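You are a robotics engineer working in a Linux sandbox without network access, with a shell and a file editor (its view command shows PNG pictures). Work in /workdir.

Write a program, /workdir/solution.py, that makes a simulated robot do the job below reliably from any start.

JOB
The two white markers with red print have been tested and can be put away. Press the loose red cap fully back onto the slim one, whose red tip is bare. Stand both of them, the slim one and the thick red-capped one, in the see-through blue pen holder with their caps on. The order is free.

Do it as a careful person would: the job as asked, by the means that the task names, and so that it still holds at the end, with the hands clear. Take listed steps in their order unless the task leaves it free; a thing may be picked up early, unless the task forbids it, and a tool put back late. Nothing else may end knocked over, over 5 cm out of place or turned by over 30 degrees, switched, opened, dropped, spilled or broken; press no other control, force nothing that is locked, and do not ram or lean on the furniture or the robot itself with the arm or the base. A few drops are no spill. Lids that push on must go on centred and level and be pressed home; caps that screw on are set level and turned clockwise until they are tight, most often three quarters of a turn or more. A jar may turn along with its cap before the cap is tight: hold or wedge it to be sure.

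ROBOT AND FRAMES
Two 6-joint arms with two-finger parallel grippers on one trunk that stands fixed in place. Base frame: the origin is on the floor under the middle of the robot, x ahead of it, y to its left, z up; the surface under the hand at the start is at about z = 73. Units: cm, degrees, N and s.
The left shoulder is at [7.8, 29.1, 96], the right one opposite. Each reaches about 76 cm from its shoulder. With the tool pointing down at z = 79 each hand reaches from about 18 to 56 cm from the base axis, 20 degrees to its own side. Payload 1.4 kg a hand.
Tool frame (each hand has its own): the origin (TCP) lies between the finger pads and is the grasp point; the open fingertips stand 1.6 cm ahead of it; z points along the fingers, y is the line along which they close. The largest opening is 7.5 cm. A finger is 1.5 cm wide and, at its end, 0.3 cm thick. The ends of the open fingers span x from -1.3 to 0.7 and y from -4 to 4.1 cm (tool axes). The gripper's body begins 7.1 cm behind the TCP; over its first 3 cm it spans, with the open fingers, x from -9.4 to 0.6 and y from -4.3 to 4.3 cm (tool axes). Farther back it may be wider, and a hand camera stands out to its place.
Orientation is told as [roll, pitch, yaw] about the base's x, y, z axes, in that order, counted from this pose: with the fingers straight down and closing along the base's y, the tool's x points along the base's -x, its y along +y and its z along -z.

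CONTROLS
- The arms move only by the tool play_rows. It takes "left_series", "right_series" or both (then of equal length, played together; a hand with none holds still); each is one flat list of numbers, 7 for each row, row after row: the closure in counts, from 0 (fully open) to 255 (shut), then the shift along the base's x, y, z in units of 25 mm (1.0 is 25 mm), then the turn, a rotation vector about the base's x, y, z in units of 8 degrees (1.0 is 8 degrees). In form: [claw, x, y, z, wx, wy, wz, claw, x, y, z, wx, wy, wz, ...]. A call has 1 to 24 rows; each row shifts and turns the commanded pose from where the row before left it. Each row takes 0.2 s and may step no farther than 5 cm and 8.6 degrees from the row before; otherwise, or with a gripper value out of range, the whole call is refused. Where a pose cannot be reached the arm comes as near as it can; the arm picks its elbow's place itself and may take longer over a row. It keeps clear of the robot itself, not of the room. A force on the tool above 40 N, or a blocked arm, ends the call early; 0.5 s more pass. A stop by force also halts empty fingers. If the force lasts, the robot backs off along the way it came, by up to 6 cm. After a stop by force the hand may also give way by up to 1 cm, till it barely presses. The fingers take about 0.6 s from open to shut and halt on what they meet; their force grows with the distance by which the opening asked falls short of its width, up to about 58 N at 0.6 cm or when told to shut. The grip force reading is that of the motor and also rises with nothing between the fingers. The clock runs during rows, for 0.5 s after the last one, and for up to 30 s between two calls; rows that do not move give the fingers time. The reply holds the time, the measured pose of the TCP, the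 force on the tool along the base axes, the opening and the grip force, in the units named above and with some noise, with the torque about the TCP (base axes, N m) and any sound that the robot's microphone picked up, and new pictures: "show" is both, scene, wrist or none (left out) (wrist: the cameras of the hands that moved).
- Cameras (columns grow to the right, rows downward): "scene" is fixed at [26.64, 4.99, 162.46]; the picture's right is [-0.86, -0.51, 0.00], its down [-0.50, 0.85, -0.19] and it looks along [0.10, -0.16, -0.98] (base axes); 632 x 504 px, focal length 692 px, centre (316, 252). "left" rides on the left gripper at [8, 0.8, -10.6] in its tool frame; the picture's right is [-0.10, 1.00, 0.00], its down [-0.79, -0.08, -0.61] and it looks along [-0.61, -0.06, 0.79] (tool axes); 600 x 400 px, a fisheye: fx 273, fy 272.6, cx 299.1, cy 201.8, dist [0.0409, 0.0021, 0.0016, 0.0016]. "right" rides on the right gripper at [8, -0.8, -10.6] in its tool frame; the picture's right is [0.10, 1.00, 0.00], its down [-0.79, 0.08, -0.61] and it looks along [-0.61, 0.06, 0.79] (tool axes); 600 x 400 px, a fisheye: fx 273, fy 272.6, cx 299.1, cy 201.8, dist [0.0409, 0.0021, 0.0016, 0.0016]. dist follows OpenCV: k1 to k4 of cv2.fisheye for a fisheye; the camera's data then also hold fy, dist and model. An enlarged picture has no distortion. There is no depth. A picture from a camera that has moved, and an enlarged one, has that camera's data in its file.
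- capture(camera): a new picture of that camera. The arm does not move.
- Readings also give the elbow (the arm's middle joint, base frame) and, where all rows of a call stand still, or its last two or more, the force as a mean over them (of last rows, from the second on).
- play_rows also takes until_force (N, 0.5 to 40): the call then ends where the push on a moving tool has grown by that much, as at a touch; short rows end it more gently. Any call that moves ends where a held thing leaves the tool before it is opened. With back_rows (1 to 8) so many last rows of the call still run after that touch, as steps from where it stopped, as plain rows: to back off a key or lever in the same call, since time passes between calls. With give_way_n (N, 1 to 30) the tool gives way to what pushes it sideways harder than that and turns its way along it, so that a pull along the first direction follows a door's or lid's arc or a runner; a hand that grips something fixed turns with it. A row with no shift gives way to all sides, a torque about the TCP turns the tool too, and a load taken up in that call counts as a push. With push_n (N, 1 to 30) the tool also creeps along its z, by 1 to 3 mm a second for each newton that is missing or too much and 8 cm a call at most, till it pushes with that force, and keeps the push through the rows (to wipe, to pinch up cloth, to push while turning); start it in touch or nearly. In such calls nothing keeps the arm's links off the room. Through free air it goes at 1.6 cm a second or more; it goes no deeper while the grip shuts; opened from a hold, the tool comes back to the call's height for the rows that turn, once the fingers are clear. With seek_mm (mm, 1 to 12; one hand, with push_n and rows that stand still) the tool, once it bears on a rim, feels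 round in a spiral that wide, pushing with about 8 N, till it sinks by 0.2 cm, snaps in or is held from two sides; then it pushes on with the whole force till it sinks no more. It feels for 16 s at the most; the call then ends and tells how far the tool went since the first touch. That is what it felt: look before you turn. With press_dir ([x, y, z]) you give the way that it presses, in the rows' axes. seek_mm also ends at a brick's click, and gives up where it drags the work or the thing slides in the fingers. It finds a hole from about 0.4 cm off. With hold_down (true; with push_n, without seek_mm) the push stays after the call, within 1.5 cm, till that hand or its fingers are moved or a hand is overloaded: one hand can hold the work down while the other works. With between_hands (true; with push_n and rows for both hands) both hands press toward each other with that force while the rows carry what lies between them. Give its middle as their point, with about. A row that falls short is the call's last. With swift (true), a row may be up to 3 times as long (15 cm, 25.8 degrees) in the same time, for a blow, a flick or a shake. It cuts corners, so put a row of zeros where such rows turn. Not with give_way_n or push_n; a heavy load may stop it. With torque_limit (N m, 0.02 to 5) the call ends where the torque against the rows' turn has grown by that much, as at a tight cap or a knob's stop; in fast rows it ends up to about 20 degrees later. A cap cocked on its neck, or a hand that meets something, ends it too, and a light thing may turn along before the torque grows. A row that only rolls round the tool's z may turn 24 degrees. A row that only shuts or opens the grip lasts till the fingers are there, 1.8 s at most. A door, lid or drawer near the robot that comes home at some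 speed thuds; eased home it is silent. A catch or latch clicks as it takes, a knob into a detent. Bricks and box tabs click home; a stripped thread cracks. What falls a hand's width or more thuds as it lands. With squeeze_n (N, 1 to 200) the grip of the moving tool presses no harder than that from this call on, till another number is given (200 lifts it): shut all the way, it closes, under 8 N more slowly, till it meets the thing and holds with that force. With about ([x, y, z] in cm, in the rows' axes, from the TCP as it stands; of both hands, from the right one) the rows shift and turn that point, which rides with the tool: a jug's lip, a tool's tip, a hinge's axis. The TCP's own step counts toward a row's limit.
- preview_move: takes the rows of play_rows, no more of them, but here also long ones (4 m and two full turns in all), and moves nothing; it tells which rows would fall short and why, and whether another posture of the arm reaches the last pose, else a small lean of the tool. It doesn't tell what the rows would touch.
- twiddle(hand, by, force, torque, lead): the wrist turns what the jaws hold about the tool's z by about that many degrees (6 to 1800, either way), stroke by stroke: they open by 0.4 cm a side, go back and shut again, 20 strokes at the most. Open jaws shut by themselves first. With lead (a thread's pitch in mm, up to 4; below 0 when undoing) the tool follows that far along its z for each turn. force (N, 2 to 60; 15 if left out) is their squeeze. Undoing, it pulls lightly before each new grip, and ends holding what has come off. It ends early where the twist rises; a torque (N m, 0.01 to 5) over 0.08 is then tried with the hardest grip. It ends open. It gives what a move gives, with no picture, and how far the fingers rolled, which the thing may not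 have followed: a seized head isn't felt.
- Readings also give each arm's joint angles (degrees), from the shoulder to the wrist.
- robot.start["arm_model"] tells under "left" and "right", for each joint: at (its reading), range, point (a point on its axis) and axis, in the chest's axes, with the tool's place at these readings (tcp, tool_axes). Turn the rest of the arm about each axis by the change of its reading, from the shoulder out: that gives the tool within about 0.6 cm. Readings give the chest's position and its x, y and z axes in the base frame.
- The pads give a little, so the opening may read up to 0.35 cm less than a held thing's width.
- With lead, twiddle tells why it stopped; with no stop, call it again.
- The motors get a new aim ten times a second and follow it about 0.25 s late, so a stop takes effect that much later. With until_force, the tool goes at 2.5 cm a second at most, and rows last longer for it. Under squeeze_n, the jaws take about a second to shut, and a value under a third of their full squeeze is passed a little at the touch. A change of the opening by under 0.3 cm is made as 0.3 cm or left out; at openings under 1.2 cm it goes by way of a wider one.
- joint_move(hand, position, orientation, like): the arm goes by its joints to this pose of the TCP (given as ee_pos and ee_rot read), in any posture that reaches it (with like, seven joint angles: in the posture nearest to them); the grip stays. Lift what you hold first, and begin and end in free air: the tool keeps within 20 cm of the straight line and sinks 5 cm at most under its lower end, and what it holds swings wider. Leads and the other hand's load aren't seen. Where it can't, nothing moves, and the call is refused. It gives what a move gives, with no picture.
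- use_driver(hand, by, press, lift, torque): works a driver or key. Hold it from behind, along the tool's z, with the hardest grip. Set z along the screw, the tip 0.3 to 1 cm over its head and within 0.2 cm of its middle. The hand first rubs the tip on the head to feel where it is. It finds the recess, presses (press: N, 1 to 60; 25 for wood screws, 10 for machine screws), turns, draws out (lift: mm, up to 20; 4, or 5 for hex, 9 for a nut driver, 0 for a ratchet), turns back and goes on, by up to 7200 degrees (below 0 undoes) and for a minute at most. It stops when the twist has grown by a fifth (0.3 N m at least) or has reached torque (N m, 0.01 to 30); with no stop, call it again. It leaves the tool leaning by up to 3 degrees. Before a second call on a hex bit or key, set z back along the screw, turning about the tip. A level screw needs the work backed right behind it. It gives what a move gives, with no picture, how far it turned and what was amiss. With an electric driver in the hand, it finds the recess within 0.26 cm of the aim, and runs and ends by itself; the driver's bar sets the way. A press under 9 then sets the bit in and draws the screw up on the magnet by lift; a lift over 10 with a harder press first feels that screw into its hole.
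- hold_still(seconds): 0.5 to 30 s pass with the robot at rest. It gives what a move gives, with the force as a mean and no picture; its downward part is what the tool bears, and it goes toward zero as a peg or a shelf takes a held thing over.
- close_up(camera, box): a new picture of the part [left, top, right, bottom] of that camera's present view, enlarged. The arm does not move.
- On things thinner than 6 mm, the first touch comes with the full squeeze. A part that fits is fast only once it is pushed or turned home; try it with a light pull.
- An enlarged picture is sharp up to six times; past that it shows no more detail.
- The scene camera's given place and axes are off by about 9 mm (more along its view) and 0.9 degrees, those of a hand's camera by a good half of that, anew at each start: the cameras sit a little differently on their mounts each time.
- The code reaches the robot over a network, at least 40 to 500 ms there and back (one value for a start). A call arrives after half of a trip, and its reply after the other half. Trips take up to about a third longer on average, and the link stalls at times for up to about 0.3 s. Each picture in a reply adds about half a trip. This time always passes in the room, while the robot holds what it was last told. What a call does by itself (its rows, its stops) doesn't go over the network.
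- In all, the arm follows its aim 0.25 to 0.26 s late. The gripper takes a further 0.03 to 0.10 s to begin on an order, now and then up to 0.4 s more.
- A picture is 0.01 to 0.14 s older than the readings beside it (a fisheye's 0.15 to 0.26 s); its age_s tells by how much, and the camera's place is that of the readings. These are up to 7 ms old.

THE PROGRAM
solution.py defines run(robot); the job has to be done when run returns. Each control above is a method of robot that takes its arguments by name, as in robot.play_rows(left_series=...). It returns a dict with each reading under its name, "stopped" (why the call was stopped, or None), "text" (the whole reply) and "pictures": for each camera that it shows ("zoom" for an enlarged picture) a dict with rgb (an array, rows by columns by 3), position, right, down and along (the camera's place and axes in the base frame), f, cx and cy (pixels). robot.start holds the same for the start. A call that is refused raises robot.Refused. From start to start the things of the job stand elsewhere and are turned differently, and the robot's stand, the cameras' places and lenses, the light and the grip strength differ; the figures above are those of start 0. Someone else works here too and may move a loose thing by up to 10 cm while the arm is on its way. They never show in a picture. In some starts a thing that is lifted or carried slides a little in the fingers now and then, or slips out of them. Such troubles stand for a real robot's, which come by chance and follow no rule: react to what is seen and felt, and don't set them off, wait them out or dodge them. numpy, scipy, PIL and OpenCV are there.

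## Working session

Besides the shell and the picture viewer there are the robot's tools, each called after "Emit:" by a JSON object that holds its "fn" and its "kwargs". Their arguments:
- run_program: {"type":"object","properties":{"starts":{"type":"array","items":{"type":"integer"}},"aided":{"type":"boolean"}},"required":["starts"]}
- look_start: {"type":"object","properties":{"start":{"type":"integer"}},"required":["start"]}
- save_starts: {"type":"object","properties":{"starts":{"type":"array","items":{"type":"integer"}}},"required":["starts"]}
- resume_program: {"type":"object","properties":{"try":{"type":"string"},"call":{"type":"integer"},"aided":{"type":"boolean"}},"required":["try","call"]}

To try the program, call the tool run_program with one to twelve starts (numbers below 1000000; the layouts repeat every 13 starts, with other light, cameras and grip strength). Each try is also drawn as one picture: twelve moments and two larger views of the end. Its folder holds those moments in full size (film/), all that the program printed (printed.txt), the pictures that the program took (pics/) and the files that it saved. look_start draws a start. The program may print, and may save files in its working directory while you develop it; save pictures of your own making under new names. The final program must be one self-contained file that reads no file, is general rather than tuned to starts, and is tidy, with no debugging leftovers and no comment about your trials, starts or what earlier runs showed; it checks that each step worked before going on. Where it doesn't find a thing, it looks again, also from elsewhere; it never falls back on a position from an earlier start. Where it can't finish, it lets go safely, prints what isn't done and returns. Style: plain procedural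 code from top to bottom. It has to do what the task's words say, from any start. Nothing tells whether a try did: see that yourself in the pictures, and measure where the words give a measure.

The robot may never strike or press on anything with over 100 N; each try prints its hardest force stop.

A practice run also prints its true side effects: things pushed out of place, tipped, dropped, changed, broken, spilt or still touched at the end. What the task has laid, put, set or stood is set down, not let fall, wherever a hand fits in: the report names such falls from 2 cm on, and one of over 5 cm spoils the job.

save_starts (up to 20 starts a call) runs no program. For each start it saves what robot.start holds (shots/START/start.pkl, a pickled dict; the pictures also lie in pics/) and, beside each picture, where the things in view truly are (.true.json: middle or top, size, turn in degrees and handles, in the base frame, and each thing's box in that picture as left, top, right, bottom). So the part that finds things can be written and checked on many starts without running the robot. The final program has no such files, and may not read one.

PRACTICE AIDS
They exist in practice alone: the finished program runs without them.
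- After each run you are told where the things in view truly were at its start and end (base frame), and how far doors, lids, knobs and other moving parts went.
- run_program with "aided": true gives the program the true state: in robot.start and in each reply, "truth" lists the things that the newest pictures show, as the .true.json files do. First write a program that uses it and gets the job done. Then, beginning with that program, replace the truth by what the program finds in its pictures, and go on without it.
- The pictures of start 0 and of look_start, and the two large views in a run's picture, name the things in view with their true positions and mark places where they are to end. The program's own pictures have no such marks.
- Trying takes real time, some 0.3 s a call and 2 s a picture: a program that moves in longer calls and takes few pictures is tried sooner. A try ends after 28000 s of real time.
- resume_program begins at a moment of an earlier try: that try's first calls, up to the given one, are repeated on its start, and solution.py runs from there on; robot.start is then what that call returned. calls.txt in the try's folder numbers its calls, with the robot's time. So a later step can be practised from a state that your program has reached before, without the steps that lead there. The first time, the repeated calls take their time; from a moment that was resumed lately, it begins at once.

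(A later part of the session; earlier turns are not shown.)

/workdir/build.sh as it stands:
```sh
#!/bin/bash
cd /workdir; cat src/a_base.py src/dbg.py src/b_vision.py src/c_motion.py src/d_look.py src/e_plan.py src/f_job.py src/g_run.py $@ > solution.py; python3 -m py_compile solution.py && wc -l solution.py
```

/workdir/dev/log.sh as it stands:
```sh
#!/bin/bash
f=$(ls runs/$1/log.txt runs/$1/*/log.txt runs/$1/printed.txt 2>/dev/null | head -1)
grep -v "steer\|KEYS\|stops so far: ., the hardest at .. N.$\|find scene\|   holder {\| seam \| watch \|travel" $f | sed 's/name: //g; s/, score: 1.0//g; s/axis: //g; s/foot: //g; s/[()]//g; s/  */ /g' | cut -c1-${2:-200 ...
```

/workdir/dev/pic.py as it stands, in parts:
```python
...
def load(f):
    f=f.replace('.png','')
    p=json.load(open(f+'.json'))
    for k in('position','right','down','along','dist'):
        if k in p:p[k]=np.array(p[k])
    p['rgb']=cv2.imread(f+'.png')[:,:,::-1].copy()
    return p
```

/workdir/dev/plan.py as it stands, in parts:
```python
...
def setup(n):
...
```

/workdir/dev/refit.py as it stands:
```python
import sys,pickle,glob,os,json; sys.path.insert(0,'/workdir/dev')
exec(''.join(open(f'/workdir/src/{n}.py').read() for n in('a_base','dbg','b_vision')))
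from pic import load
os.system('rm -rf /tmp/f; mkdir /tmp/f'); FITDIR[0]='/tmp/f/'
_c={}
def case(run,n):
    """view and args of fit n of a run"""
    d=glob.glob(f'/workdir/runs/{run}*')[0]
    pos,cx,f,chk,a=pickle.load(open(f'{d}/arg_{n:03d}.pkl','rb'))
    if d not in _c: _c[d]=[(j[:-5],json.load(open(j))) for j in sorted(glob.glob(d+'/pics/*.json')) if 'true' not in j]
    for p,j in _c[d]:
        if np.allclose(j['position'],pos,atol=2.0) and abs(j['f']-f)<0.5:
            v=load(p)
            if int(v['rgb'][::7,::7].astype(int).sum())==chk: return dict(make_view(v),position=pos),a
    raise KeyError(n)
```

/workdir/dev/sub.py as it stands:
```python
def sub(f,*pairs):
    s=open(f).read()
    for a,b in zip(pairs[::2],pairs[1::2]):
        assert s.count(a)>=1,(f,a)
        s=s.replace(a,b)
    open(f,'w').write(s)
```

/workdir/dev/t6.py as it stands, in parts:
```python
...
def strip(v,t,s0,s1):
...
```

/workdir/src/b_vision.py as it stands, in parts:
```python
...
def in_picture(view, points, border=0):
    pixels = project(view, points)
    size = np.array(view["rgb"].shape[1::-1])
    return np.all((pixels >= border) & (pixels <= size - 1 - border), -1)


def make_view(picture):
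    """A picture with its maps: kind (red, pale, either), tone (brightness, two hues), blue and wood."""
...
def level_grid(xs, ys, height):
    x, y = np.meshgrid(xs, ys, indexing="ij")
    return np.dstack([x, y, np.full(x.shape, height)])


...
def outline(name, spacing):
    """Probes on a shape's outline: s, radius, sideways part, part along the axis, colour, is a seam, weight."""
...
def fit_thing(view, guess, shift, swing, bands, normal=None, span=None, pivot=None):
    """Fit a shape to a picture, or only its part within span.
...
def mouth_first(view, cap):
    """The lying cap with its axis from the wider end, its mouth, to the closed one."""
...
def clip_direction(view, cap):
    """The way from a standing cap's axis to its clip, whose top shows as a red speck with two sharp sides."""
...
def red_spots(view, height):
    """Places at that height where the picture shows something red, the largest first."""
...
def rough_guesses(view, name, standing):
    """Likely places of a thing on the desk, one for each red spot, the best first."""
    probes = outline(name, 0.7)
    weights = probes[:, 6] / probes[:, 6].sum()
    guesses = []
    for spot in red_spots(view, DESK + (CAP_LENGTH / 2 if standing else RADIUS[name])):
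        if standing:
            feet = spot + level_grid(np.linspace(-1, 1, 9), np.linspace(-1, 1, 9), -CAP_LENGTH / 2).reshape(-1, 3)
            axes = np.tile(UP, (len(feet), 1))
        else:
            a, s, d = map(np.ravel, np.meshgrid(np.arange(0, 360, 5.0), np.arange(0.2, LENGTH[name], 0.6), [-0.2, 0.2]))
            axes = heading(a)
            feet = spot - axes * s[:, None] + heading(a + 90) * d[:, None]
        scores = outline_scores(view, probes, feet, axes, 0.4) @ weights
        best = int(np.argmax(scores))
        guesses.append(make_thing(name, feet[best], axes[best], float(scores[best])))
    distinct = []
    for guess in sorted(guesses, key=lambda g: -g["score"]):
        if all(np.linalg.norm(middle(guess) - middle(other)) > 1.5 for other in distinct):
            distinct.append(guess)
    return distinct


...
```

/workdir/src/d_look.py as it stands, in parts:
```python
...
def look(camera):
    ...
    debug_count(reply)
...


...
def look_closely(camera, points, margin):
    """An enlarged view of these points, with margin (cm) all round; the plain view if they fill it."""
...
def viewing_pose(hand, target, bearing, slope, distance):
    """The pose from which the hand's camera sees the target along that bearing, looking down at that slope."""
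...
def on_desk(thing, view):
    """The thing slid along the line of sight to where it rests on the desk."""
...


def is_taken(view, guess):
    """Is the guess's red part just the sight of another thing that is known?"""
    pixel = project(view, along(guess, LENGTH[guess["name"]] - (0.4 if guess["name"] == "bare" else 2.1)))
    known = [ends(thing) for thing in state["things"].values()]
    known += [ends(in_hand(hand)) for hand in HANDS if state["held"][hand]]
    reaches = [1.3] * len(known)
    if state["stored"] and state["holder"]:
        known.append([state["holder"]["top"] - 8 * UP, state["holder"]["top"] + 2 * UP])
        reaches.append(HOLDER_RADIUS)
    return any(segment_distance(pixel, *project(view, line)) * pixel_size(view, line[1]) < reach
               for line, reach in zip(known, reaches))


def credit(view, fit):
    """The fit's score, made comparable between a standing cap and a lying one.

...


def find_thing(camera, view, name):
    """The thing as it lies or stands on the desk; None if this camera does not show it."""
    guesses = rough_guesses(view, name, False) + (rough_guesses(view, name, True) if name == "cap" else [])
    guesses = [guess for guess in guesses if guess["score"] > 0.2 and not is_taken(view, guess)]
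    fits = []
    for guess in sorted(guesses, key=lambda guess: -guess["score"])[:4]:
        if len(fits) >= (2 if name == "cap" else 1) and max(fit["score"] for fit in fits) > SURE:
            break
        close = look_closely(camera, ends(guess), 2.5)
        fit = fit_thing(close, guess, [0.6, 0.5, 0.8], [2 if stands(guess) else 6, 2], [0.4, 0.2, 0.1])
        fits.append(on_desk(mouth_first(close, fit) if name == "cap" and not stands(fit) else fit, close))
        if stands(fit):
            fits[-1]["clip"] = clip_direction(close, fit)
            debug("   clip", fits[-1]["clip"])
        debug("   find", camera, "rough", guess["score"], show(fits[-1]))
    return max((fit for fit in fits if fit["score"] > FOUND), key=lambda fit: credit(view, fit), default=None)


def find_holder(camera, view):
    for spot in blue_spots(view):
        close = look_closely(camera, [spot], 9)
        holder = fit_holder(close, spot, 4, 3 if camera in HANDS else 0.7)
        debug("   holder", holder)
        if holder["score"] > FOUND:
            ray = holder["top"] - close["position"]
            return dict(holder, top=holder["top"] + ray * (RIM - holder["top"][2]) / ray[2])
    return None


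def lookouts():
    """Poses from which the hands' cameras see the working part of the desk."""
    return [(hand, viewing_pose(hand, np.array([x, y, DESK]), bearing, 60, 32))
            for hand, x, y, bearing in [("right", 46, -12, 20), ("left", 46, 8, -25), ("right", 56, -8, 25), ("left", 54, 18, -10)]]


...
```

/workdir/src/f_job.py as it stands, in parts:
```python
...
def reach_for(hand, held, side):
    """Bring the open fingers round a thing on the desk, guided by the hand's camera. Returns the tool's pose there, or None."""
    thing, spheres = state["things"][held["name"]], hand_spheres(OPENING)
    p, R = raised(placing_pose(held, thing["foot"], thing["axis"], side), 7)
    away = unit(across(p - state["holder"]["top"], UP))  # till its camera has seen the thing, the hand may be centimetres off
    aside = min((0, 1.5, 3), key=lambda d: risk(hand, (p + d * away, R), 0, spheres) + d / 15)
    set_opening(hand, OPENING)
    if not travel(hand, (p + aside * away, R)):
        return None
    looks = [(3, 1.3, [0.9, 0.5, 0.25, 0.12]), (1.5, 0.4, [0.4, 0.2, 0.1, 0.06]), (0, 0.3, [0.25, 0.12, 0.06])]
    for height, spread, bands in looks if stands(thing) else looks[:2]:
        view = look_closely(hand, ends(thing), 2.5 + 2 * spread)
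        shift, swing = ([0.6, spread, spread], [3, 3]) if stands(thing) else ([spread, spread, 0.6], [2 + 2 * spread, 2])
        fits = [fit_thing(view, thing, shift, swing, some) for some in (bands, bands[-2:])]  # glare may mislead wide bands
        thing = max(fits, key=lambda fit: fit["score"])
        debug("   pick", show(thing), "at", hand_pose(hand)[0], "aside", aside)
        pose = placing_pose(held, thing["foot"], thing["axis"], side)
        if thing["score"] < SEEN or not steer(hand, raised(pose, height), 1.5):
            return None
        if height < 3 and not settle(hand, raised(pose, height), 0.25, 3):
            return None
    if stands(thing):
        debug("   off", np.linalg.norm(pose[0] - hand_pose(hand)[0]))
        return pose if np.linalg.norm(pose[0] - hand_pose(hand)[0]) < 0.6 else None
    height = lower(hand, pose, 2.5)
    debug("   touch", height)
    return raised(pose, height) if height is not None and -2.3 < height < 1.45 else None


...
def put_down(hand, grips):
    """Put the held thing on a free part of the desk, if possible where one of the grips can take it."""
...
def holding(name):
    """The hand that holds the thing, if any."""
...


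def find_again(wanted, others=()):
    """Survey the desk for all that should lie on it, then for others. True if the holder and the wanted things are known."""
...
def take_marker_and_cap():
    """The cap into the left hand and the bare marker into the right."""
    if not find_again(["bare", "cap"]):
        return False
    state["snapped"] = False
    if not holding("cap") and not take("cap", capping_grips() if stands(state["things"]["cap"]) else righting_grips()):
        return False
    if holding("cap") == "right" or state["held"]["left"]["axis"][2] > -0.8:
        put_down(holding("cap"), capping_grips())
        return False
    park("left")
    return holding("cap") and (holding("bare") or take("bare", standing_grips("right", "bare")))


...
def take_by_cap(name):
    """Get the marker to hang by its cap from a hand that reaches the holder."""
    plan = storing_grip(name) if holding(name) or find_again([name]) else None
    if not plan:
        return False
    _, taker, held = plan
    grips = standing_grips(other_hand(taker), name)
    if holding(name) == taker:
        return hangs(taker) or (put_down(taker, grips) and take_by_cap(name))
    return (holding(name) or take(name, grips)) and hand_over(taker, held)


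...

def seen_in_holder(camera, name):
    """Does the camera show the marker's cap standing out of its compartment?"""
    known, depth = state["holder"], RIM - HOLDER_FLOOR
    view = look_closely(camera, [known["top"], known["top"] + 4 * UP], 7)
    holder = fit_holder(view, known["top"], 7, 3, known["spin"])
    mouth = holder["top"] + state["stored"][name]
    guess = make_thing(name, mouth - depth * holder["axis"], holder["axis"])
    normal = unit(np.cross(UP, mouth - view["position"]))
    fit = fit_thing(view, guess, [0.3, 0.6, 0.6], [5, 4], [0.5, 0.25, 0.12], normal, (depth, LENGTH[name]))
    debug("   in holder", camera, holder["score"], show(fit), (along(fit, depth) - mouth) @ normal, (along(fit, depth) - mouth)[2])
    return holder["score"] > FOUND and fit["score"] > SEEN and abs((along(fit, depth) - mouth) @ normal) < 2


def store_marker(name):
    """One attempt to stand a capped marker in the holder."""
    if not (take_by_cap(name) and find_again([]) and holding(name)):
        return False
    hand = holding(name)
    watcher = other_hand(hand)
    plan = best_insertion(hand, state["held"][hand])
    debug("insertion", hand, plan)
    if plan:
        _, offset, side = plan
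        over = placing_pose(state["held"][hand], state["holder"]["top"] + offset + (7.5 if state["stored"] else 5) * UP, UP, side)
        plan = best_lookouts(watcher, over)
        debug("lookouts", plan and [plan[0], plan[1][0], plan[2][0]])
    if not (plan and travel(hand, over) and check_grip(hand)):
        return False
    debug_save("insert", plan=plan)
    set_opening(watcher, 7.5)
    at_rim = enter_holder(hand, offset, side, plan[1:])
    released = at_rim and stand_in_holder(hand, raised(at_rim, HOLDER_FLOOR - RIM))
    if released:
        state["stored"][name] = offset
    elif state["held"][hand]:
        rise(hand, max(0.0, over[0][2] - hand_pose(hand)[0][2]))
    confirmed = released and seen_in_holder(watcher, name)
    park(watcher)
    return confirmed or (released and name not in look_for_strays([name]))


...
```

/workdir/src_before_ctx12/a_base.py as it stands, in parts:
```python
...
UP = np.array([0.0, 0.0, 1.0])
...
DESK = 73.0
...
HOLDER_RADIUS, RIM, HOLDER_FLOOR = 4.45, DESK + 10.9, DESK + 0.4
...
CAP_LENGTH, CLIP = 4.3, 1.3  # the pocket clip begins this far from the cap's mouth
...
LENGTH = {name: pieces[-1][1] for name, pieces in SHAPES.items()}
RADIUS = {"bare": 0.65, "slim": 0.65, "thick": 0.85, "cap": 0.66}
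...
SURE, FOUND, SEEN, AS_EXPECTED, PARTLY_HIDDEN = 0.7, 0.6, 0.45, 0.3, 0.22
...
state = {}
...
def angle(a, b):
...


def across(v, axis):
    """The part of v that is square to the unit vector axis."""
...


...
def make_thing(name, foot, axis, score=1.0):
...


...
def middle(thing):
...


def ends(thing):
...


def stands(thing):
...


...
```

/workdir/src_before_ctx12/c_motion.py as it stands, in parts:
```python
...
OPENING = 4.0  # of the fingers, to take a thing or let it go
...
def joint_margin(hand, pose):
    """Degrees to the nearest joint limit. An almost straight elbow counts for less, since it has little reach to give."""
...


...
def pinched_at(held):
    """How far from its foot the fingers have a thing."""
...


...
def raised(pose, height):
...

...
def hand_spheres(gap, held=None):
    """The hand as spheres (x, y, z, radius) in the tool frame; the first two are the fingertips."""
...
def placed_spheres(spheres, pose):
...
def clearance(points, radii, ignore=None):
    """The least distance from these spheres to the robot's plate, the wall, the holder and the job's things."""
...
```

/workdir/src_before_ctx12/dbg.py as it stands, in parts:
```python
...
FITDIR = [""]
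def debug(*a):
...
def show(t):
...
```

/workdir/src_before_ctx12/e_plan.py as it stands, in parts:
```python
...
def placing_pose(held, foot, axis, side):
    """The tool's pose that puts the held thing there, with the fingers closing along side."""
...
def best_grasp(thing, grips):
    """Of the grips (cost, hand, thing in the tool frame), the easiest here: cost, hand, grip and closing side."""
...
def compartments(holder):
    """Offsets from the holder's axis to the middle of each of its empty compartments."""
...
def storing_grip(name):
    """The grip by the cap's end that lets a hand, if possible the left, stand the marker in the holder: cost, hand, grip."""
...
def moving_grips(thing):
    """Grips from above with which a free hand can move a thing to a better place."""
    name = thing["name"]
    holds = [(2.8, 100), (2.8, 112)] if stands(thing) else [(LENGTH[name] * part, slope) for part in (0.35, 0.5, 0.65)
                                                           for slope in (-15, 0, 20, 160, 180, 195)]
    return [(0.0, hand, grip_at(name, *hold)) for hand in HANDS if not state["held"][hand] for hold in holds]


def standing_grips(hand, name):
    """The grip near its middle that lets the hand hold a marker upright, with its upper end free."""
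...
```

View /tmp/m.png

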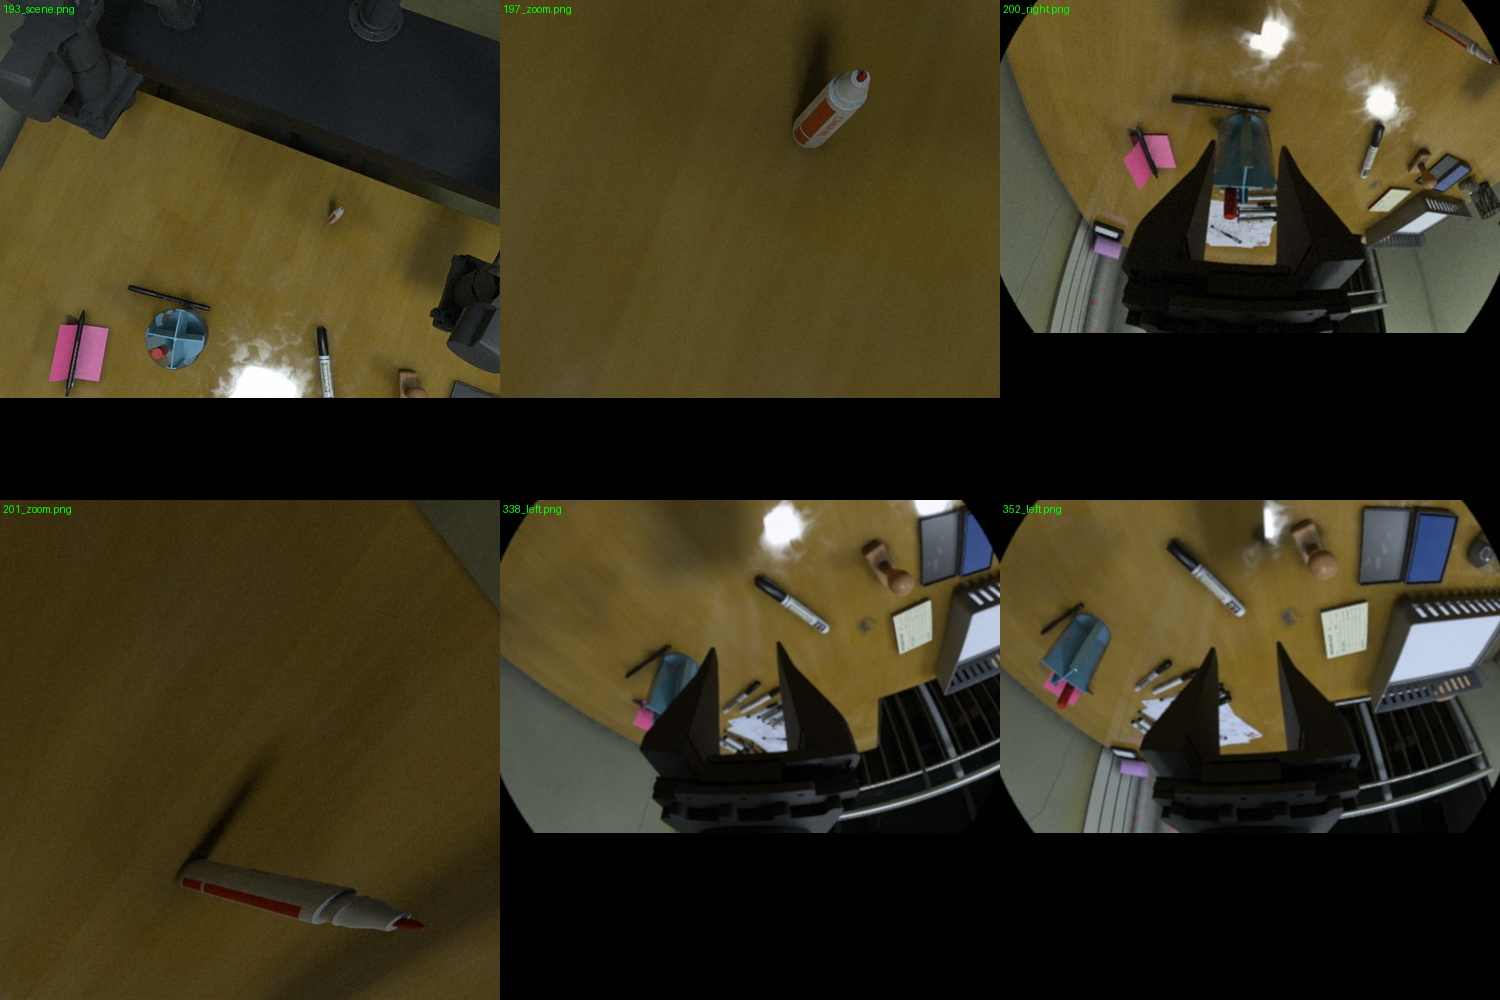

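```bash
cd /workdir && rm -rf src_before_ctx13 && cp -r src src_before_ctx13 && cd src && cat > /tmp/ed.py <<'EOF'
exec(open('/workdir/dev/sub.py').read())
sub('b_vision.py',
'''    """Likely places of a thing on the desk, one for each red spot, the best first."""
    probes = outline(name, 0.7)
    weights = probes[:, 6] / probes[:, 6].sum()
    guesses = []
    for spot in red_spots(view, DESK + (CAP_LENGTH / 2 if standing else RADIUS[name])):
        if standing:
            feet = spot + level_grid(np.linspace(-1, 1, 9), np.linspace(-1, 1, 9), -CAP_LENGTH / 2).reshape(-1, 3)
''',
'''    """Likely places of a thing on the desk, around the picture's red spots, the best first."""
    probes = outline(name, 0.7)
    weights = probes[:, 6] / probes[:, 6].sum()
    heights = np.arange(CAP_LENGTH / 2, LENGTH[name], 2.2) if standing else [RADIUS[name]]
    guesses = []
    for spot in [spot for height in heights for spot in red_spots(view, DESK + height)]:
        if standing:
            feet = spot + level_grid(np.linspace(-1, 1, 9), np.linspace(-1, 1, 9), DESK - spot[2]).reshape(-1, 3)
''')
s=open('d_look.py').read()
a=s.index('def find_thing('); b=s.index('def find_holder(')
s=s[:a]+'''def mistaken(view, fit):
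    """Does the other capped marker's outline fit the picture better?"""
    rival = {"thick": "slim", "slim": "thick"}.get(fit["name"])
    if not (rival and state["capped"] and fit["score"] > FOUND):
        return False
    return fit_thing(view, dict(fit, name=rival), [0.3, 0.2, 0.8], [2, 2], [0.2, 0.1])["score"] > fit["score"]


def best_fit(camera, view, guesses):
    """Look closely at the likeliest guesses. Returns the thing that fits best; None if none fits well."""
    guesses = [guess for guess in guesses if guess["score"] > 0.2 and not is_taken(view, guess)]
    fits = []
    for guess in sorted(guesses, key=lambda guess: -guess["score"])[:4]:
        is_cap = guess["name"] == "cap"
        if len(fits) >= (2 if is_cap else 1) and max(fit["score"] for fit in fits) > SURE:
            break
        close = look_closely(camera, ends(guess), 2.5)
        fit = fit_thing(close, guess, [0.6, 0.5, 0.8], [2 if stands(guess) else 6, 2], [0.4, 0.2, 0.1])
        if mistaken(close, fit):
            debug("   mistaken", show(fit))
            continue
        fits.append(on_desk(mouth_first(close, fit) if is_cap and not stands(fit) else fit, close))
        if is_cap and stands(fit):
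            fits[-1]["clip"] = clip_direction(close, fit)
            debug("   clip", fits[-1]["clip"])
        debug("   find", camera, "rough", guess["score"], show(fits[-1]))
    return max((fit for fit in fits if fit["score"] > FOUND), key=lambda fit: credit(view, fit), default=None)


def find_thing(camera, view, name):
    """The thing as it lies or stands on the desk; None if this camera does not show it."""
    lying = rough_guesses(view, name, False)
    if name == "cap":
        return best_fit(camera, view, lying + rough_guesses(view, name, True))
    return best_fit(camera, view, lying) or best_fit(camera, view, rough_guesses(view, name, True))


'''+s[b:]
open('d_look.py','w').write(s)
sub('d_look.py',
'''    return [(hand, viewing_pose(hand, np.array([x, y, DESK]), bearing, 60, 32))
            for hand, x, y, bearing in [("right", 46, -12, 20), ("left", 46, 8, -25), ("right", 56, -8, 25), ("left", 54, 18, -10)]]
''',
'''    sights = [("right", 46, -12, 20), ("left", 46, 8, -25), ("right", 34, 0, 70), ("left", 34, 0, -70),
              ("right", 56, -8, 25), ("left", 54, 18, -10)]
    return [(hand, viewing_pose(hand, np.array([x, y, DESK]), bearing, 60, 32)) for hand, x, y, bearing in sights]
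''')
sub('e_plan.py',
'''    holds = [(2.8, 100), (2.8, 112)] if stands(thing) else [(LENGTH[name] * part, slope) for part in (0.35, 0.5, 0.65)
                                                           for slope in (-15, 0, 20, 160, 180, 195)]
''',
'''    if stands(thing):
        holds = [(2.8, 100), (2.8, 112)] if name == "cap" else [(7.5, 20), (7.5, 40)]
    else:
        holds = [(LENGTH[name] * part, slope) for part in (0.35, 0.5, 0.65) for slope in (-15, 0, 20, 160, 180, 195)]
''','Grips from above with which a free hand','Grips with which a free hand')
sub('f_job.py',
'''    p, R = raised(placing_pose(held, thing["foot"], thing["axis"], side), 7)
''',
'''    tall = stands(thing) * (LENGTH[held["name"]] - pinched_at(held) - 1.5)  # by how much it stands out above the fingers
    p, R = raised(placing_pose(held, thing["foot"], thing["axis"], side), 7 + tall)
''',
'looks = [(3, 1.3,','looks = [(3 + tall, 1.3,',
'if height < 3 and not settle','if height < 2 and not settle',
'''    if not find_again(["bare", "cap"]):
        return False
''','''    if holding("bare") == "left" and not put_down("left", standing_grips("right", "bare")):
        return False
    if not find_again(["bare", "cap"]):
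        return False
''',
'''    plan = storing_grip(name) if holding(name) or find_again([name]) else None
''','''    plan = storing_grip(name)
''',
'(put_down(taker, grips) and take_by_cap(name))','(put_down(taker, grips) and find_again([name]) and take_by_cap(name))',
'''def seen_in_holder(camera, name):
    """Does the camera show the marker's cap standing out of its compartment?"""''',
'''def seen_in_holder(camera, name, offset):
    """Does the camera show the marker's cap standing out of that compartment?"""''',
'mouth = holder["top"] + state["stored"][name]','mouth = holder["top"] + offset',
'''def store_marker(name):
    """One attempt to stand a capped marker in the holder."""
''','''def fallen_into_holder(name):
    """Does a cap stand out of a compartment that should be empty? Then the missing marker counts as stored there."""
    for spot in red_spots(look("scene"), RIM + 2):
        place = across(spot - state["holder"]["top"], UP)
        offset = min(compartments(state["holder"]), key=lambda o: np.linalg.norm(o - place))
        limit = min([2.8] + [np.linalg.norm(used - place) for used in state["stored"].values()])
        if np.linalg.norm(offset - place) < limit and seen_in_holder("scene", name, offset):
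            state["stored"][name] = offset
            debug("FALLEN IN", name, offset)
            return True
    return False


def store_marker(name):
    """One attempt to stand a capped marker in the holder."""
    if not (holding(name) and state["holder"] or find_again([name])):
        return state["holder"] and fallen_into_holder(name)
''',
'seen_in_holder(watcher, name)','seen_in_holder(watcher, name, offset)')
EOF
python3 /tmp/ed.py && cd .. && ./build.sh && cat dev/pic.py && cat dev/plan3.py | head -40
```

```text
1905 solution.py
import json,numpy as np,cv2
def load(f):
    f=f.replace('.png','')
    p=json.load(open(f+'.json'))
    for k in('position','right','down','along','dist'):
        if k in p:p[k]=np.array(p[k])
    p['rgb']=cv2.imread(f+'.png')[:,:,::-1].copy()
    return p
exec(open('dev/plan.py').read().split("if __name__")[0])
def info(hand,held,thing,side):
    pose=placing_pose(held,thing['foot'],thing['axis'],side)
    return '%s ax %s side %s margin %.0f clear %.1f'%(hand,held['axis'],side,min(joint_margin(hand,pose),joint_margin(hand,raised(pose,7))),clearance(*placed_spheres(hand_spheres(OPENING),pose),thing['name']))
def plan_take(name,G):
    th=state['things'][name]
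    g=best_grasp(th,G); h=best_grasp(th,moving_grips(th))
    print('  ',name,'direct',g and '%.2f %s'%(g[0],info(g[1],g[2],th,g[3])),'| move %.2f'%h[0])
    del state['things'][name]
    return g
def store(name):
    t0=time.time(); _,hand,held=storing_grip(name); giver=other_hand(hand); state['held']={giver:grip_at(name,7.5,20),hand:None}
    c,below,side=best_handover(hand,held); above=placing_pose(held,to_base(state['held'][giver],below)['foot'],UP,side); sp=hand_spheres(OPENING)
    print('      handover %.2f'%c,below[0],'heads %.0f %.0f'%(azimuth(below[1][:,2]),azimuth(above[1][:,2])),'margins %.0f %.0f'%(joint_margin(giver,below),joint_margin(hand,above)),'wrist %.1f'%clearance(*arm_spheres(giver,below,sp[:0])),hand,'%.1fs'%(time.time()-t0))
    state['held']={hand:held,giver:None}
    out=[]
    spin0=state['holder']['spin']
    ins=best_insertion(hand,held)
    over=placing_pose(held,state['holder']['top']+ins[1]+(7.5 if state['stored'] else 5)*UP,UP,ins[2])
    lo=best_lookouts(other_hand(hand),over)
    print('      slope %.0f ins %.2f'%(180-angle(held['axis'],[-1,0,0]),ins[0]),ins[1],'head %.0f'%azimuth(over[1][:,2]),'margin %.0f %.0f'%(joint_margin(hand,over),joint_margin(hand,raised(over,-16))),'park %.0f'%joint_margin(hand,parking_pose(hand)),'look %.2f'%lo[0])
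    state['held']=dict.fromkeys(HANDS); state['stored'][name]=ins[1]
for n in [int(a) for a in sys.argv[1:]] or [0,1,2,3,4,5,7,8,9,10,11,12]:
    sx,sy=setup(n); state['things']['cap']['clip']=np.array([-1.,0,0])
    if len(sys.argv)>1 and sys.argv[1]=='04': state['holder']['top']+=[4,-8,0]
    print('==',n,sx,sy,state['holder']['top'])
    plan_take('thick',standing_grips('right','thick')); store('thick')
    a=plan_take('cap',capping_grips()); state['held']['left']=a[2]
    b=plan_take('bare',standing_grips('right','bare'))
    state['held']={'left':a[2],'right':grip_at('bare',7.5,20)}
    p=best_capping(); sp=hand_spheres(1.2)
    below=placing_pose(state['held']['right'],p[1],UP,p[2]); above=placing_pose(a[2],p[1]+SHOULDER*UP,UP,p[3])
    print('   capping %.2f'%p[0],p[1],round(azimuth(p[2])),round(azimuth(p[3])),'margins %.0f %.0f'%(joint_margin('right',below),min(joint_margin('left',above),joint_margin('left',raised(above,8)))),'arms %.1f'%distance_between(arm_spheres("right", below, sp[:0]), arm_spheres("left", above, sp[:0])),'wrist %.1f'%clearance(*arm_spheres('right',below,sp[:0])))
    store('slim')
```

```bash
cd /workdir && cat dev/plan.py | head -30; cat > /tmp/t1.py <<'EOF'
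exec(open('/workdir/dev/refit.py').read())
exec(open('/workdir/src/c_motion.py').read()+open('/workdir/src/d_look.py').read())
state['reply']={'time':0}
d='/workdir/runs/038_start736/pics/'
for a,b in (('193_scene','197_zoom'),('200_right','201_zoom')):
    v=make_view(load(d+a)); z=make_view(load(d+b))
    for name in ('bare','thick','slim'):
        gs=rough_guesses(v,name,True)
        print(a,name,[show(g) for g in gs[:3]])
        for g in gs[:4]:
            if in_picture(z,middle(g)):
                f=fit_thing(z,g,[0.6,0.5,0.8],[2,2],[0.4,0.2,0.1]); print('     ->',show(f),show(on_desk(f,z)))
EOF
python3 /tmp/t1.py
```

```text
import sys,pickle,json,time
exec(open('solution.py').read())
class Rb: pass
def setup(n):
    rb=Rb(); rb.start=pickle.load(open(f'shots/{n}/start.pkl','rb')); begin(rb)
    T={}
    for c in ('scene','left','right'):
        for t in json.load(open(f'shots/{n}/pics/000_{c}.true.json'))['things']:
            if 'centre' in t and t['centre'][0]<61 and (t['name']=='pen holder' or t['centre'][0]<52): T[t['name']]=t
    sx,sy,_=T['red ink slim permanent marker']['centre']
    ax=np.array([0,-1.,0])
    state['things']={'bare':make_thing('bare',np.array([sx,sy,73.65])-ax*6.35,ax),'thick':make_thing('thick',np.array([sx,sy+17,73.85])-ax*6.9,ax),'cap':make_thing('cap',[sx-10.1,sy+8.6,73],UP)}
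    state['holder']={'top':np.array(T['pen holder']['centre'])+[0,0,5.5],'spin':T['pen holder']['yaw']+40.}
    state['free']=np.full((160,200),6.0); state['free'][:int(2*(sx-27))]=0
    return sx,sy
if __name__=='__main__':
  for n in [0,1,2,3,4,5,7,8,9,10,11,12]:
    sx,sy=setup(n); t0=time.time()
    print('==',n,sx,sy,state['holder']['top'])
    for name in ('thick','slim'):
        G=storing_grips(name)
        if name=='thick':
            g=best_grasp(state['things'][name],G)
            if not g: print('  NO GRASP',[(round(x[0],2),x[1]) for x in G]); g=(0,)+min(G,key=lambda x:x[0])[1:]+(np.zeros(3),)
        else:
            state['held']['right']=grip_at('slim',7.5,20); pl=best_place('right',G); th=to_base(state['held']['right'],pl[1]); state['held']['right']=None
            g=best_grasp(th,G); print('  place',round(pl[0],2),show(th))
        c,hand,held,side=g
        ins=best_insertion(hand,held); state['held'][hand]=held
        over=placing_pose(held,state['holder']['top']+ins[1]+(6 if state['stored'] else 4)*UP,UP,ins[2])
193_scene bare ['bare mid [26.86  7.42 79.35] axis [0. 0. 1.] score 0.69', 'bare mid [ 57.27 -11.3   79.35] axis [0. 0. 1.] score 0.54', 'bare mid [ 65.52 -23.96  79.35] axis [0. 0. 1.] score 0.28']
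     -> bare mid [26.96  7.26 79.3 ] axis [ 0.01 -0.01  1.  ] score 0.82 bare mid [26.97  7.25 79.35] axis [0. 0. 1.] score 0.82
193_scene thick ['thick mid [ 56.67 -10.78  79.92] axis [0. 0. 1.] score 0.62', 'thick mid [26.56  7.46 79.92] axis [0. 0. 1.] score 0.48', 'thick mid [ 58.02 -24.68  79.92] axis [0. 0. 1.] score 0.22']
     -> thick mid [26.55  7.22 79.89] axis [-0.01 -0.02  1.  ] score 0.26 thick mid [26.55  7.22 79.92] axis [0. 0. 1.] score 0.26
     -> thick mid [26.88  7.09 80.12] axis [ 0.01 -0.02  1.  ] score 0.26 thick mid [26.84  7.11 79.92] axis [0. 0. 1.] score 0.26
193_scene slim ['slim mid [ 56.87 -10.82  79.8 ] axis [0. 0. 1.] score 0.69', 'slim mid [26.81  7.46 79.8 ] axis [0. 0. 1.] score 0.51', 'slim mid [ 58.1  -25.02  79.8 ] axis [0. 0. 1.] score 0.25']
     -> slim mid [26.87  7.29 79.77] axis [-0.01 -0.01  1.  ] score 0.49 slim mid [26.87  7.29 79.8 ] axis [0. 0. 1.] score 0.49
200_right bare ['bare mid [25.7   5.35 79.35] axis [0. 0. 1.] score 0.61', 'bare mid [25.25  7.6  79.35] axis [0. 0. 1.] score 0.54', 'bare mid [24.73  9.53 79.35] axis [0. 0. 1.] score 0.48']
     -> bare mid [25.4   5.47 79.36] axis [ 0.02 -0.    1.  ] score 0.68 bare mid [25.4   5.48 79.35] axis [0. 0. 1.] score 0.68
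     -> bare mid [25.05  7.22 78.26] axis [ 0.02 -0.03  1.  ] score 0.70 bare mid [25.31  6.02 79.35] axis [0. 0. 1.] score 0.70
     -> bare mid [24.77  8.66 77.33] axis [ 0.02 -0.04  1.  ] score 0.68 bare mid [25.26  6.41 79.35] axis [0. 0. 1.] score 0.68
     -> bare mid [24.21 11.63 76.52] axis [ 0.01 -0.06  1.  ] score 0.55 bare mid [24.94  8.22 79.35] axis [0. 0. 1.] score 0.55
200_right thick ['thick mid [ 57.13 -10.84  79.92] axis [0. 0. 1.] score 0.43', 'thick mid [24.73  9.53 79.92] axis [0. 0. 1.] score 0.36', 'thick mid [24.04 12.76 79.92] axis [0. 0. 1.] score 0.31']
     -> thick mid [24.34  9.55 79.99] axis [-0.01 -0.01  1.  ] score 0.26 thick mid [24.32  9.63 79.92] axis [0. 0. 1.] score 0.26
     -> thick mid [23.83 12.18 79.01] axis [-0.02  0.    1.  ] score 0.34 thick mid [24.11 10.93 79.92] axis [0. 0. 1.] score 0.34
200_right slim ['slim mid [24.75  9.6  79.8 ] axis [0. 0. 1.] score 0.46', 'slim mid [25.17  8.05 79.8 ] axis [0. 0. 1.] score 0.43', 'slim mid [ 57.38 -10.84  79.8 ] axis [0. 0. 1.] score 0.42']
     -> slim mid [24.68  9.58 79.84] axis [0.02 0.01 1.  ] score 0.35 slim mid [24.67  9.64 79.8 ] axis [0. 0. 1.] score 0.35
     -> slim mid [24.88  8.42 80.64] axis [0.02 0.01 1.  ] score 0.31 slim mid [24.65  9.5  79.8 ] axis [0. 0. 1.] score 0.31
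     -> slim mid [24.05 12.15 78.46] axis [-0.01 -0.02  1.  ] score 0.36 slim mid [24.44 10.37 79.8 ] axis [0. 0. 1.] score 0.36
```

```bash
cd /workdir && cat > /tmp/t2.py <<'EOF'
exec(open('/workdir/dev/refit.py').read())
state['reply']={'time':0}
import re
for run in sorted(glob.glob('/workdir/runs/03[478]_*')):
    r=os.path.basename(run); n_done=0
    for f in sorted(glob.glob(run+'/fit_*_thick.jpg')+glob.glob(run+'/fit_*_slim.jpg')):
        n=int(re.search(r'fit_(\d+)',f).group(1))
        try: pos,cx,ff,chk,a=pickle.load(open(f'{run}/arg_{n:03d}.pkl','rb'))
        except Exception: continue
        if list(a[1])!=[0.6,0.5,0.8] or a[0]['score']<0.4: continue
        if n_done>=(8 if '731' in r and '038' in r else 2): break
        if '038_start731' in r and 3<n<200: continue
        try: v,a=case(r,n)
        except KeyError: continue
        fit=fit_thing(v,*a)
        if fit['score']<0.55: continue
        n_done+=1
        rival=fit_thing(v,dict(fit,name={'thick':'slim','slim':'thick'}[fit['name']]),[0.3,0.2,0.8],[2,2],[0.2,0.1])
        print(r,n,'scene' if pos[2]>130 else 'hand',fit['name'],middle(fit).round(1),'%.2f rival %.2f'%(fit['score'],rival['score']),flush=True)
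EOF
python3 /tmp/t2.py
```

```text
034_start715 2 scene thick [43.  -0.6 72.7] 0.98 rival 0.72
034_start716 2 scene thick [50.4 11.1 73.7] 0.96 rival 0.74
034_start716 9 scene thick [ 38.1 -12.8  73.3] 0.96 rival 0.70
034_start717 2 scene thick [40.4 10.5 74.5] 0.72 rival 0.61
034_start718 2 scene thick [39.2  5.  72.8] 0.94 rival 0.74
034_start719 4 scene thick [49.7  0.6 72.6] 0.77 rival 0.69
034_start720 2 scene thick [51.1 -0.6 73.9] 0.72 rival 0.63
034_start722 2 scene thick [46.7  7.6 73.3] 0.94 rival 0.65
034_start723 2 scene thick [44.6 -0.1 73. ] 0.94 rival 0.76
034_start724 2 scene thick [42.1  2.5 73.1] 0.96 rival 0.65
034_start725 2 scene thick [45.7 -1.3 73.1] 0.86 rival 0.75
034_start726 2 scene thick [39.6 -0.3 73.6] 0.93 rival 0.77
034_start726 9 scene thick [37.1  1.3 73.5] 0.89 rival 0.74
034_start727 2 scene thick [49.4  0.7 73.1] 0.78 rival 0.74
037_start715 2 scene thick [43.  -0.6 72.7] 0.98 rival 0.72
037_start716 2 scene thick [50.4 11.1 73.7] 0.96 rival 0.74
037_start716 12 scene thick [ 37.9 -12.5  73.3] 0.96 rival 0.70
037_start718 2 scene thick [39.2  5.  72.8] 0.94 rival 0.73
037_start728 2 scene thick [46.  -0.3 73.9] 0.96 rival 0.73
037_start729 2 scene thick [48.4 10.9 73.3] 0.91 rival 0.73
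037_start729 12 scene thick [ 35.8 -12.7  73. ] 0.94 rival 0.72
037_start730 2 scene thick [38.4  8.5 73. ] 0.80 rival 0.65
037_start731 2 scene thick [40.9  4.7 74.7] 0.71 rival 0.61
037_start732 2 scene thick [50.5 -0.3 73. ] 0.97 rival 0.73
037_start733 2 scene thick [50.1 -1.7 74.1] 0.93 rival 0.72
037_start735 2 scene thick [46.5  9.8 73.8] 0.97 rival 0.69
037_start735 12 scene thick [31.7 -9.  74.7] 0.96 rival 0.67
037_start736 2 scene thick [44.8  1.4 73.5] 0.95 rival 0.72
037_start737 2 scene thick [45.1  4.5 72.9] 0.70 rival 0.63
038_start715 2 scene thick [43.  -0.6 72.7] 0.98 rival 0.72
038_start715 12 scene thick [23.5 -1.8 72.9] 0.95 rival 0.66
038_start716 2 scene thick [50.4 11.1 73.7] 0.96 rival 0.74
038_start716 12 scene thick [ 37.7 -12.3  73.3] 0.96 rival 0.70
038_start718 2 scene thick [39.2  5.  72.8] 0.94 rival 0.74
038_start718 12 scene thick [36.8  5.8 73.5] 0.93 rival 0.63
038_start728 2 scene thick [46.  -0.3 73.9] 0.96 rival 0.73
038_start728 17 scene thick [34.6 -3.7 73.6] 0.95 rival 0.70
038_start729 2 scene thick [48.4 10.9 73.3] 0.91 rival 0.73
038_start729 12 scene thick [ 35.8 -12.8  73.1] 0.94 rival 0.72
038_start730 2 scene thick [38.4  8.5 73. ] 0.80 rival 0.65
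038_start730 12 scene thick [ 28.  -12.2  73.3] 0.90 rival 0.78
038_start731 2 scene thick [40.9  4.7 74.7] 0.71 rival 0.61
038_start731 251 scene thick [30.1 19.2 73.6] 0.69 rival 0.89
038_start731 260 scene thick [30.1 19.2 73.7] 0.70 rival 0.89
038_start731 273 scene thick [31.2 19.1 73.6] 0.69 rival 0.92
038_start731 286 scene thick [31.7 19.2 73.5] 0.69 rival 0.89
038_start731 311 scene thick [30.5 19.1 73.6] 0.65 rival 0.92
038_start731 319 hand thick [29.4 20.4 73.8] 0.63 rival 0.93
038_start731 328 scene thick [31.2 19.  73.6] 0.65 rival 0.95
038_start732 2 scene thick [50.5 -0.3 73.1] 0.97 rival 0.73
038_start732 22 scene thick [ 34.3 -10.8  73.3] 0.97 rival 0.69
038_start733 2 scene thick [50.1 -1.7 74.1] 0.93 rival 0.72
038_start735 2 scene thick [46.5  9.8 73.8] 0.97 rival 0.69
038_start735 12 scene thick [31.7 -8.9 74.7] 0.96 rival 0.64
038_start736 2 scene thick [44.8  1.4 73.5] 0.95 rival 0.72
038_start737 2 scene thick [45.1  4.5 72.9] 0.70 rival 0.63
```

```bash
cd /workdir/src && python3 - <<'EOF'
exec(open('/workdir/dev/sub.py').read())
sub('d_look.py','if state["stored"] and state["holder"]:','if state["holder"] and (state["stored"] or stands(guess)):')
EOF
cd .. && ./build.sh && cat > /tmp/t3.py <<'EOF'
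exec(open('dev/plan.py').read().split("if __name__")[0])
FITDIR[0]='/tmp/f/'
for n in (0,4,9):
    setup(n); state['things']={}
    print('holder',state['holder']['top'])
    for hand,pose in lookouts():
        sp=hand_spheres(OPENING); pts,r=placed_spheres(sp,pose)
        print('  ',hand,pose[0],'margin %.0f clear %.1f low %.1f'%(joint_margin(hand,pose),clearance(pts,r),(pts[:,2]-r).min()-DESK))
setup(0); 
for name in ('bare','thick'):
  for x in (25,28,32,36,40,45):
    row=[]
    for y in (-15,-10,-5,0,5,10,15):
        th=make_thing(name,[x,y,73],UP); state['things']={name:th}
        g=best_grasp(th,standing_grips('right',name)); e=best_grasp(th,moving_grips(th))
        row.append('%s/%s'%('%4.1f'%g[0] if g else ' -- ', '%4.1f%s%d'%(e[0],e[1][0],angle(e[2]['axis'],[1,0,0])+0.5) if e else ' -- '))
    print(name,x,'  '.join(row))
EOF
python3 /tmp/t3.py | grep -v mount
```

```text
1905 solution.py
holder [55.2 -6.3 83.9]
   right [ 39.39 -14.21  92.51] margin 33 clear 14.3 low 18.2
   left [40.56 10.07 92.32] margin 30 clear 17.4 low 18.1
   right [31.45 -6.49 92.51] margin 33 clear 12.6 low 18.2
   left [31.62  5.31 92.32] margin 33 clear 12.7 low 18.1
   right [ 49.61 -10.78  92.51] margin 10 clear 7.7 low 18.2
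   left [48.21 18.59 92.32] margin 25 clear 20.2 low 18.1
holder [59.8 -9.7 83.9]
   right [ 39.73 -14.63  92.35] margin 33 clear 17.2 low 18.1
   left [40.18 10.63 92.27] margin 31 clear 17.8 low 18.0
   right [31.98 -6.49 92.35] margin 33 clear 13.0 low 18.1
   left [31.75  5.97 92.27] margin 33 clear 12.8 low 18.0
   right [ 49.98 -11.17  92.35] margin 9 clear 8.6 low 18.1
   left [47.7  19.04 92.27] margin 26 clear 22.4 low 18.0
holder [56.  -3.9 83.9]
   right [ 41.25 -13.44  91.34] margin 33 clear 13.4 low 17.1
   left [40.11 10.92 92.15] margin 32 clear 17.3 low 17.9
   right [32.05 -4.56 91.34] margin 34 clear 12.6 low 17.1
   left [31.9   6.23 92.15] margin 33 clear 12.8 low 17.9
   right [51.39 -9.84 91.34] margin 3 clear 6.5 low 17.1
   left [47.55 19.3  92.15] margin 27 clear 19.1 low 17.9
bare 25  2.3/ 0.2l40   0.5/ 0.1l40   0.5/ 0.2l40   0.5/ 0.2r40   0.5/ 0.2r40   0.5/ 0.1r40   0.8/ 0.2r40
bare 28  -- / 0.1l40   0.5/ 0.0r40   0.3/ 0.0r40   0.4/ 0.0l40   0.4/ 0.0l40   1.5/ 0.0l40   1.6/ 0.0l40
bare 32  -- / 0.2l40   0.8/ 0.0l40   0.4/ 0.0r40   0.4/ 0.0l40   0.6/ 0.0l40   1.8/ 0.0l40   -- / 0.0l40
bare 36  -- / 0.2r40   0.8/ 0.1r40   0.4/ 0.0r40   0.4/ 0.0l40   1.0/ 0.0l40   -- / 0.0l40   -- / 0.0l40
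bare 40  2.0/ 0.1r40   1.2/ 0.1r40   0.4/ 0.1r40   0.8/ 0.0l40   2.3/ 0.0l40   -- / 0.0l40   -- / 0.0l40
bare 45  0.5/ 0.1r40   0.7/ 0.2r40   1.3/ 0.2r40   2.6/ 0.1l40   -- / 0.1l40   -- / 0.0l40   -- / 0.0l40
thick 25  2.3/ 0.2l40   0.5/ 0.1l40   0.5/ 0.2l40   0.5/ 0.2r40   0.5/ 0.2r40   0.5/ 0.1r40   0.8/ 0.2r40
thick 28  -- / 0.1l40   0.5/ 0.0r40   0.3/ 0.0r40   0.4/ 0.0l40   0.4/ 0.0l40   1.5/ 0.0l40   1.6/ 0.0l40
thick 32  -- / 0.2l40   0.8/ 0.0l40   0.4/ 0.0r40   0.4/ 0.0l40   0.6/ 0.0l40   1.8/ 0.0l40   -- / 0.0l40
thick 36  -- / 0.2r40   0.8/ 0.1r40   0.4/ 0.0r40   0.4/ 0.0l40   1.0/ 0.0l40   -- / 0.0l40   -- / 0.0l40
thick 40  2.0/ 0.1r40   1.2/ 0.1r40   0.4/ 0.1r40   0.8/ 0.0l40   2.3/ 0.0l40   -- / 0.0l40   -- / 0.0l40
thick 45  0.5/ 0.1r40   0.7/ 0.2r40   1.3/ 0.2r40   2.6/ 0.1l40   -- / 0.1l40   -- / 0.0l40   -- / 0.0l40
```

```bash
cd /workdir && for d in runs/038_*; do python3 - <<EOF
import json
p=json.load(open("$d/pics/000_scene.json"))['position']
print("$d", int(abs(p[0])*1000)%1000, p, open("$d/log.txt").readline().strip())
EOF
done; dev/log.sh 038_start730 200 | grep "FAULT\|DROP\|FAILED\|SURVEY\|STOP\|TEXT\|MIRROR\|BLOCK\|put down\|handover\|insertion\|floor\|rim " | cut -c1-170
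```

```text
runs/038_start715 330 [48.33, 10.62, 160.33] [0|0] FAULTS [thick_over]
runs/038_start716 970 [44.97, 7.19, 162.47] [0|0] FAULTS [slim_over]
runs/038_start718 550 [86.55, 4.76, 135.21] [0|0] FAULTS [mirror]
runs/038_start728 290 [43.29, -1.79, 169.67] [0|0] FAULTS [thick_hang, cap_moved]
runs/038_start729 30 [43.03, 11.32, 168.7] [0|0] FAULTS [slim_holder]
runs/038_start730 920 [17.92, 13.34, 161.3] [0|0] FAULTS [mirror]
runs/038_start731 0 [14.0, -2.59, 161.84] [0|0] FAULTS [thick_holder, bare_moved]
runs/038_start732 510 [50.51, -19.67, 161.3] [0|0] FAULTS [thick_offered, slim_holdermoved]
runs/038_start733 360 [44.36, -2.85, 162.79] [0|0] FAULTS [bare_over, thick_holdermoved]
runs/038_start735 320 [51.32, -8.91, 160.93] [0|0] FAULTS []
runs/038_start736 360 [44.36, -1.16, 161.93] [0|0] FAULTS [bare_over, thick_holdermoved]
runs/038_start737 740 [24.74, -4.98, 162.91] [0|0] FAULTS [cap_over, thick_moved]
[0|0] FAULTS [mirror]
[4|8] SURVEY [47.17 -4.21 83.9 ] [thick mid [38.2 8.55 73.85] axis [-0. -1. 0.] score 0.80, bare mid [38.54 -7.98 73.65] axis [ 0.01 -1. 0. ] score 0.91, cap mid [28.61 0
[4|8] MIRROR [3.62, 3.60, 3.83]
[28|22] put down 6.17
[47|39] SURVEY [47.17 -4.21 83.9 ] [thick mid [ 27.89 -12.03 73.85] axis [-0.04 -1. 0. ] score 0.90, bare mid [38.53 -7.98 73.65] axis [ 0.01 -1. 0. ] score 0.91, cap mid
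[47|39] FAILED store_marker thick,
[47|45] SURVEY [47.17 -4.21 83.9 ] [thick mid [ 27.89 -12.03 73.85] axis [-0.04 -1. 0. ] score 0.90, bare mid [38.53 -7.98 73.65] axis [ 0.01 -1. 0. ] score 0.91, cap mid
[47|45] MIRROR [3.69, 3.63, 3.88]
[76|60] put down 5.16
[96|79] SURVEY [47.16 -4.21 83.9 ] [thick mid [ 28.2 -20.31 73.85] axis [ 0.04 -1. 0. ] score 0.89, bare mid [38.54 -7.98 73.65] axis [ 0.01 -1. 0. ] score 0.91, cap mid 
[96|79] FAILED store_marker thick,
[120|96] SURVEY [47.17 -4.21 83.9 ] [bare mid [38.54 -7.98 73.65] axis [ 0.01 -1. 0. ] score 0.91, cap mid [28.59 0.45 75.15] axis [0. 0. 1.] score 0.93, thick mid [ 30.6
[120|96] MIRROR [3.67, 3.66, 3.86]
[137|109] put down 5.36
[175|139] SURVEY [47.17 -4.21 83.9 ] [bare mid [38.54 -7.98 73.65] axis [ 0.01 -1. 0. ] score 0.91, cap mid [28.62 0.43 75.15] axis [0. 0. 1.] score 0.94, thick mid [ 34.
[175|139] FAILED store_marker thick,
[195|156] SURVEY [47.17 -4.21 83.9 ] [bare mid [38.54 -7.98 73.65] axis [ 0.01 -1. 0. ] score 0.91, cap mid [28.62 0.42 75.15] axis [0. 0. 1.] score 0.94, thick mid [ 34.
[195|156] MIRROR [3.63, 3.68, 3.93]
[211|168] put down 5.17
[250|198] SURVEY [47.17 -4.21 83.9 ] [bare mid [38.53 -7.98 73.65] axis [ 0.01 -1. 0. ] score 0.91, cap mid [28.62 0.43 75.15] axis [0. 0. 1.] score 0.94, thick mid [ 30.
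[250|198] FAILED store_marker thick,
[250|204] SURVEY [47.17 -4.21 83.9 ] [thick mid [ 28.5 -16.23 73.85] axis [-0.01 -1. 0. ] score 0.89, bare mid [38.53 -7.98 73.65] axis [ 0.01 -1. 0. ] score 0.95, cap mi
[250|204] MIRROR [3.64, 3.68, 3.98]
[274|219] put down 4.54
[300|240] SURVEY [47.16 -4.21 83.9 ] [thick mid [ 28.11 -12.19 73.85] axis [-0.52 0.86 0. ] score 0.93, bare mid [38.53 -7.98 73.65] axis [ 0.01 -1. 0. ] score 0.91, cap 
[324|254] handover [0.33, [37.29, 5.04, 87.82], [-0.98, 0.17, 0. ]] {thick, [10.94, 0. , 5.7 ], [-0.91, 0. , -0.41]}
[357|281] SURVEY [47.17 -4.21 83.9 ] [bare mid [38.53 -9.64 73.65] axis [-0.01 -1. 0. ] score 0.60, cap mid [28.61 0.43 75.15] axis [0. 0. 1.] score 0.94]
[357|281] insertion right 4.14, [1.94, 1.52, 0. ], [-0.82, 0.57, 0. ]
[386|297] rim -1.79
[395|305] floor -0.04
[406|316] SURVEY [47.18 -4.21 83.9 ] [bare mid [38.54 -7.98 73.65] axis [ 0.01 -1. 0. ] score 0.91, cap mid [28.59 0.45 75.15] axis [0. 0. 1.] score 0.93]
[455|345] put down 0.23
[482|363] SURVEY [47.18 -4.21 83.9 ] [bare mid [ 36.71 -19.45 73.65] axis [-0.53 0.85 0. ] score 0.97]
[569|435] TEXT [heard: snap]
[579|441] MIRROR [1.78, 1.76, 1.85]
[579|441] put down 1.58
[600|456] SURVEY [47.18 -4.21 83.9 ] [slim mid [32.35 -8.09 73.65] axis [-0.52 0.85 0. ] score 0.92]
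[600|456] MIRROR [1.78, 1.76, 1.85]
[623|472] handover [0.26, [33.28, 7.04, 87.73], [-0.98, 0.17, 0. ]] {slim, [11.26, 0. , 4.91], [-0.94, 0. , -0.34]}
[655|492] SURVEY [47.18 -4.21 83.9 ] []
[655|492] insertion right 1.72, [-1.94, -1.51, 0. ], [-0.87, 0.5 , 0. ]
[678|508] rim -1.74
[688|517] floor 0.15
[700|526] SURVEY [47.19 -4.21 83.9 ] []
[700|526] FAILED look_for_strays [thick, slim],
```

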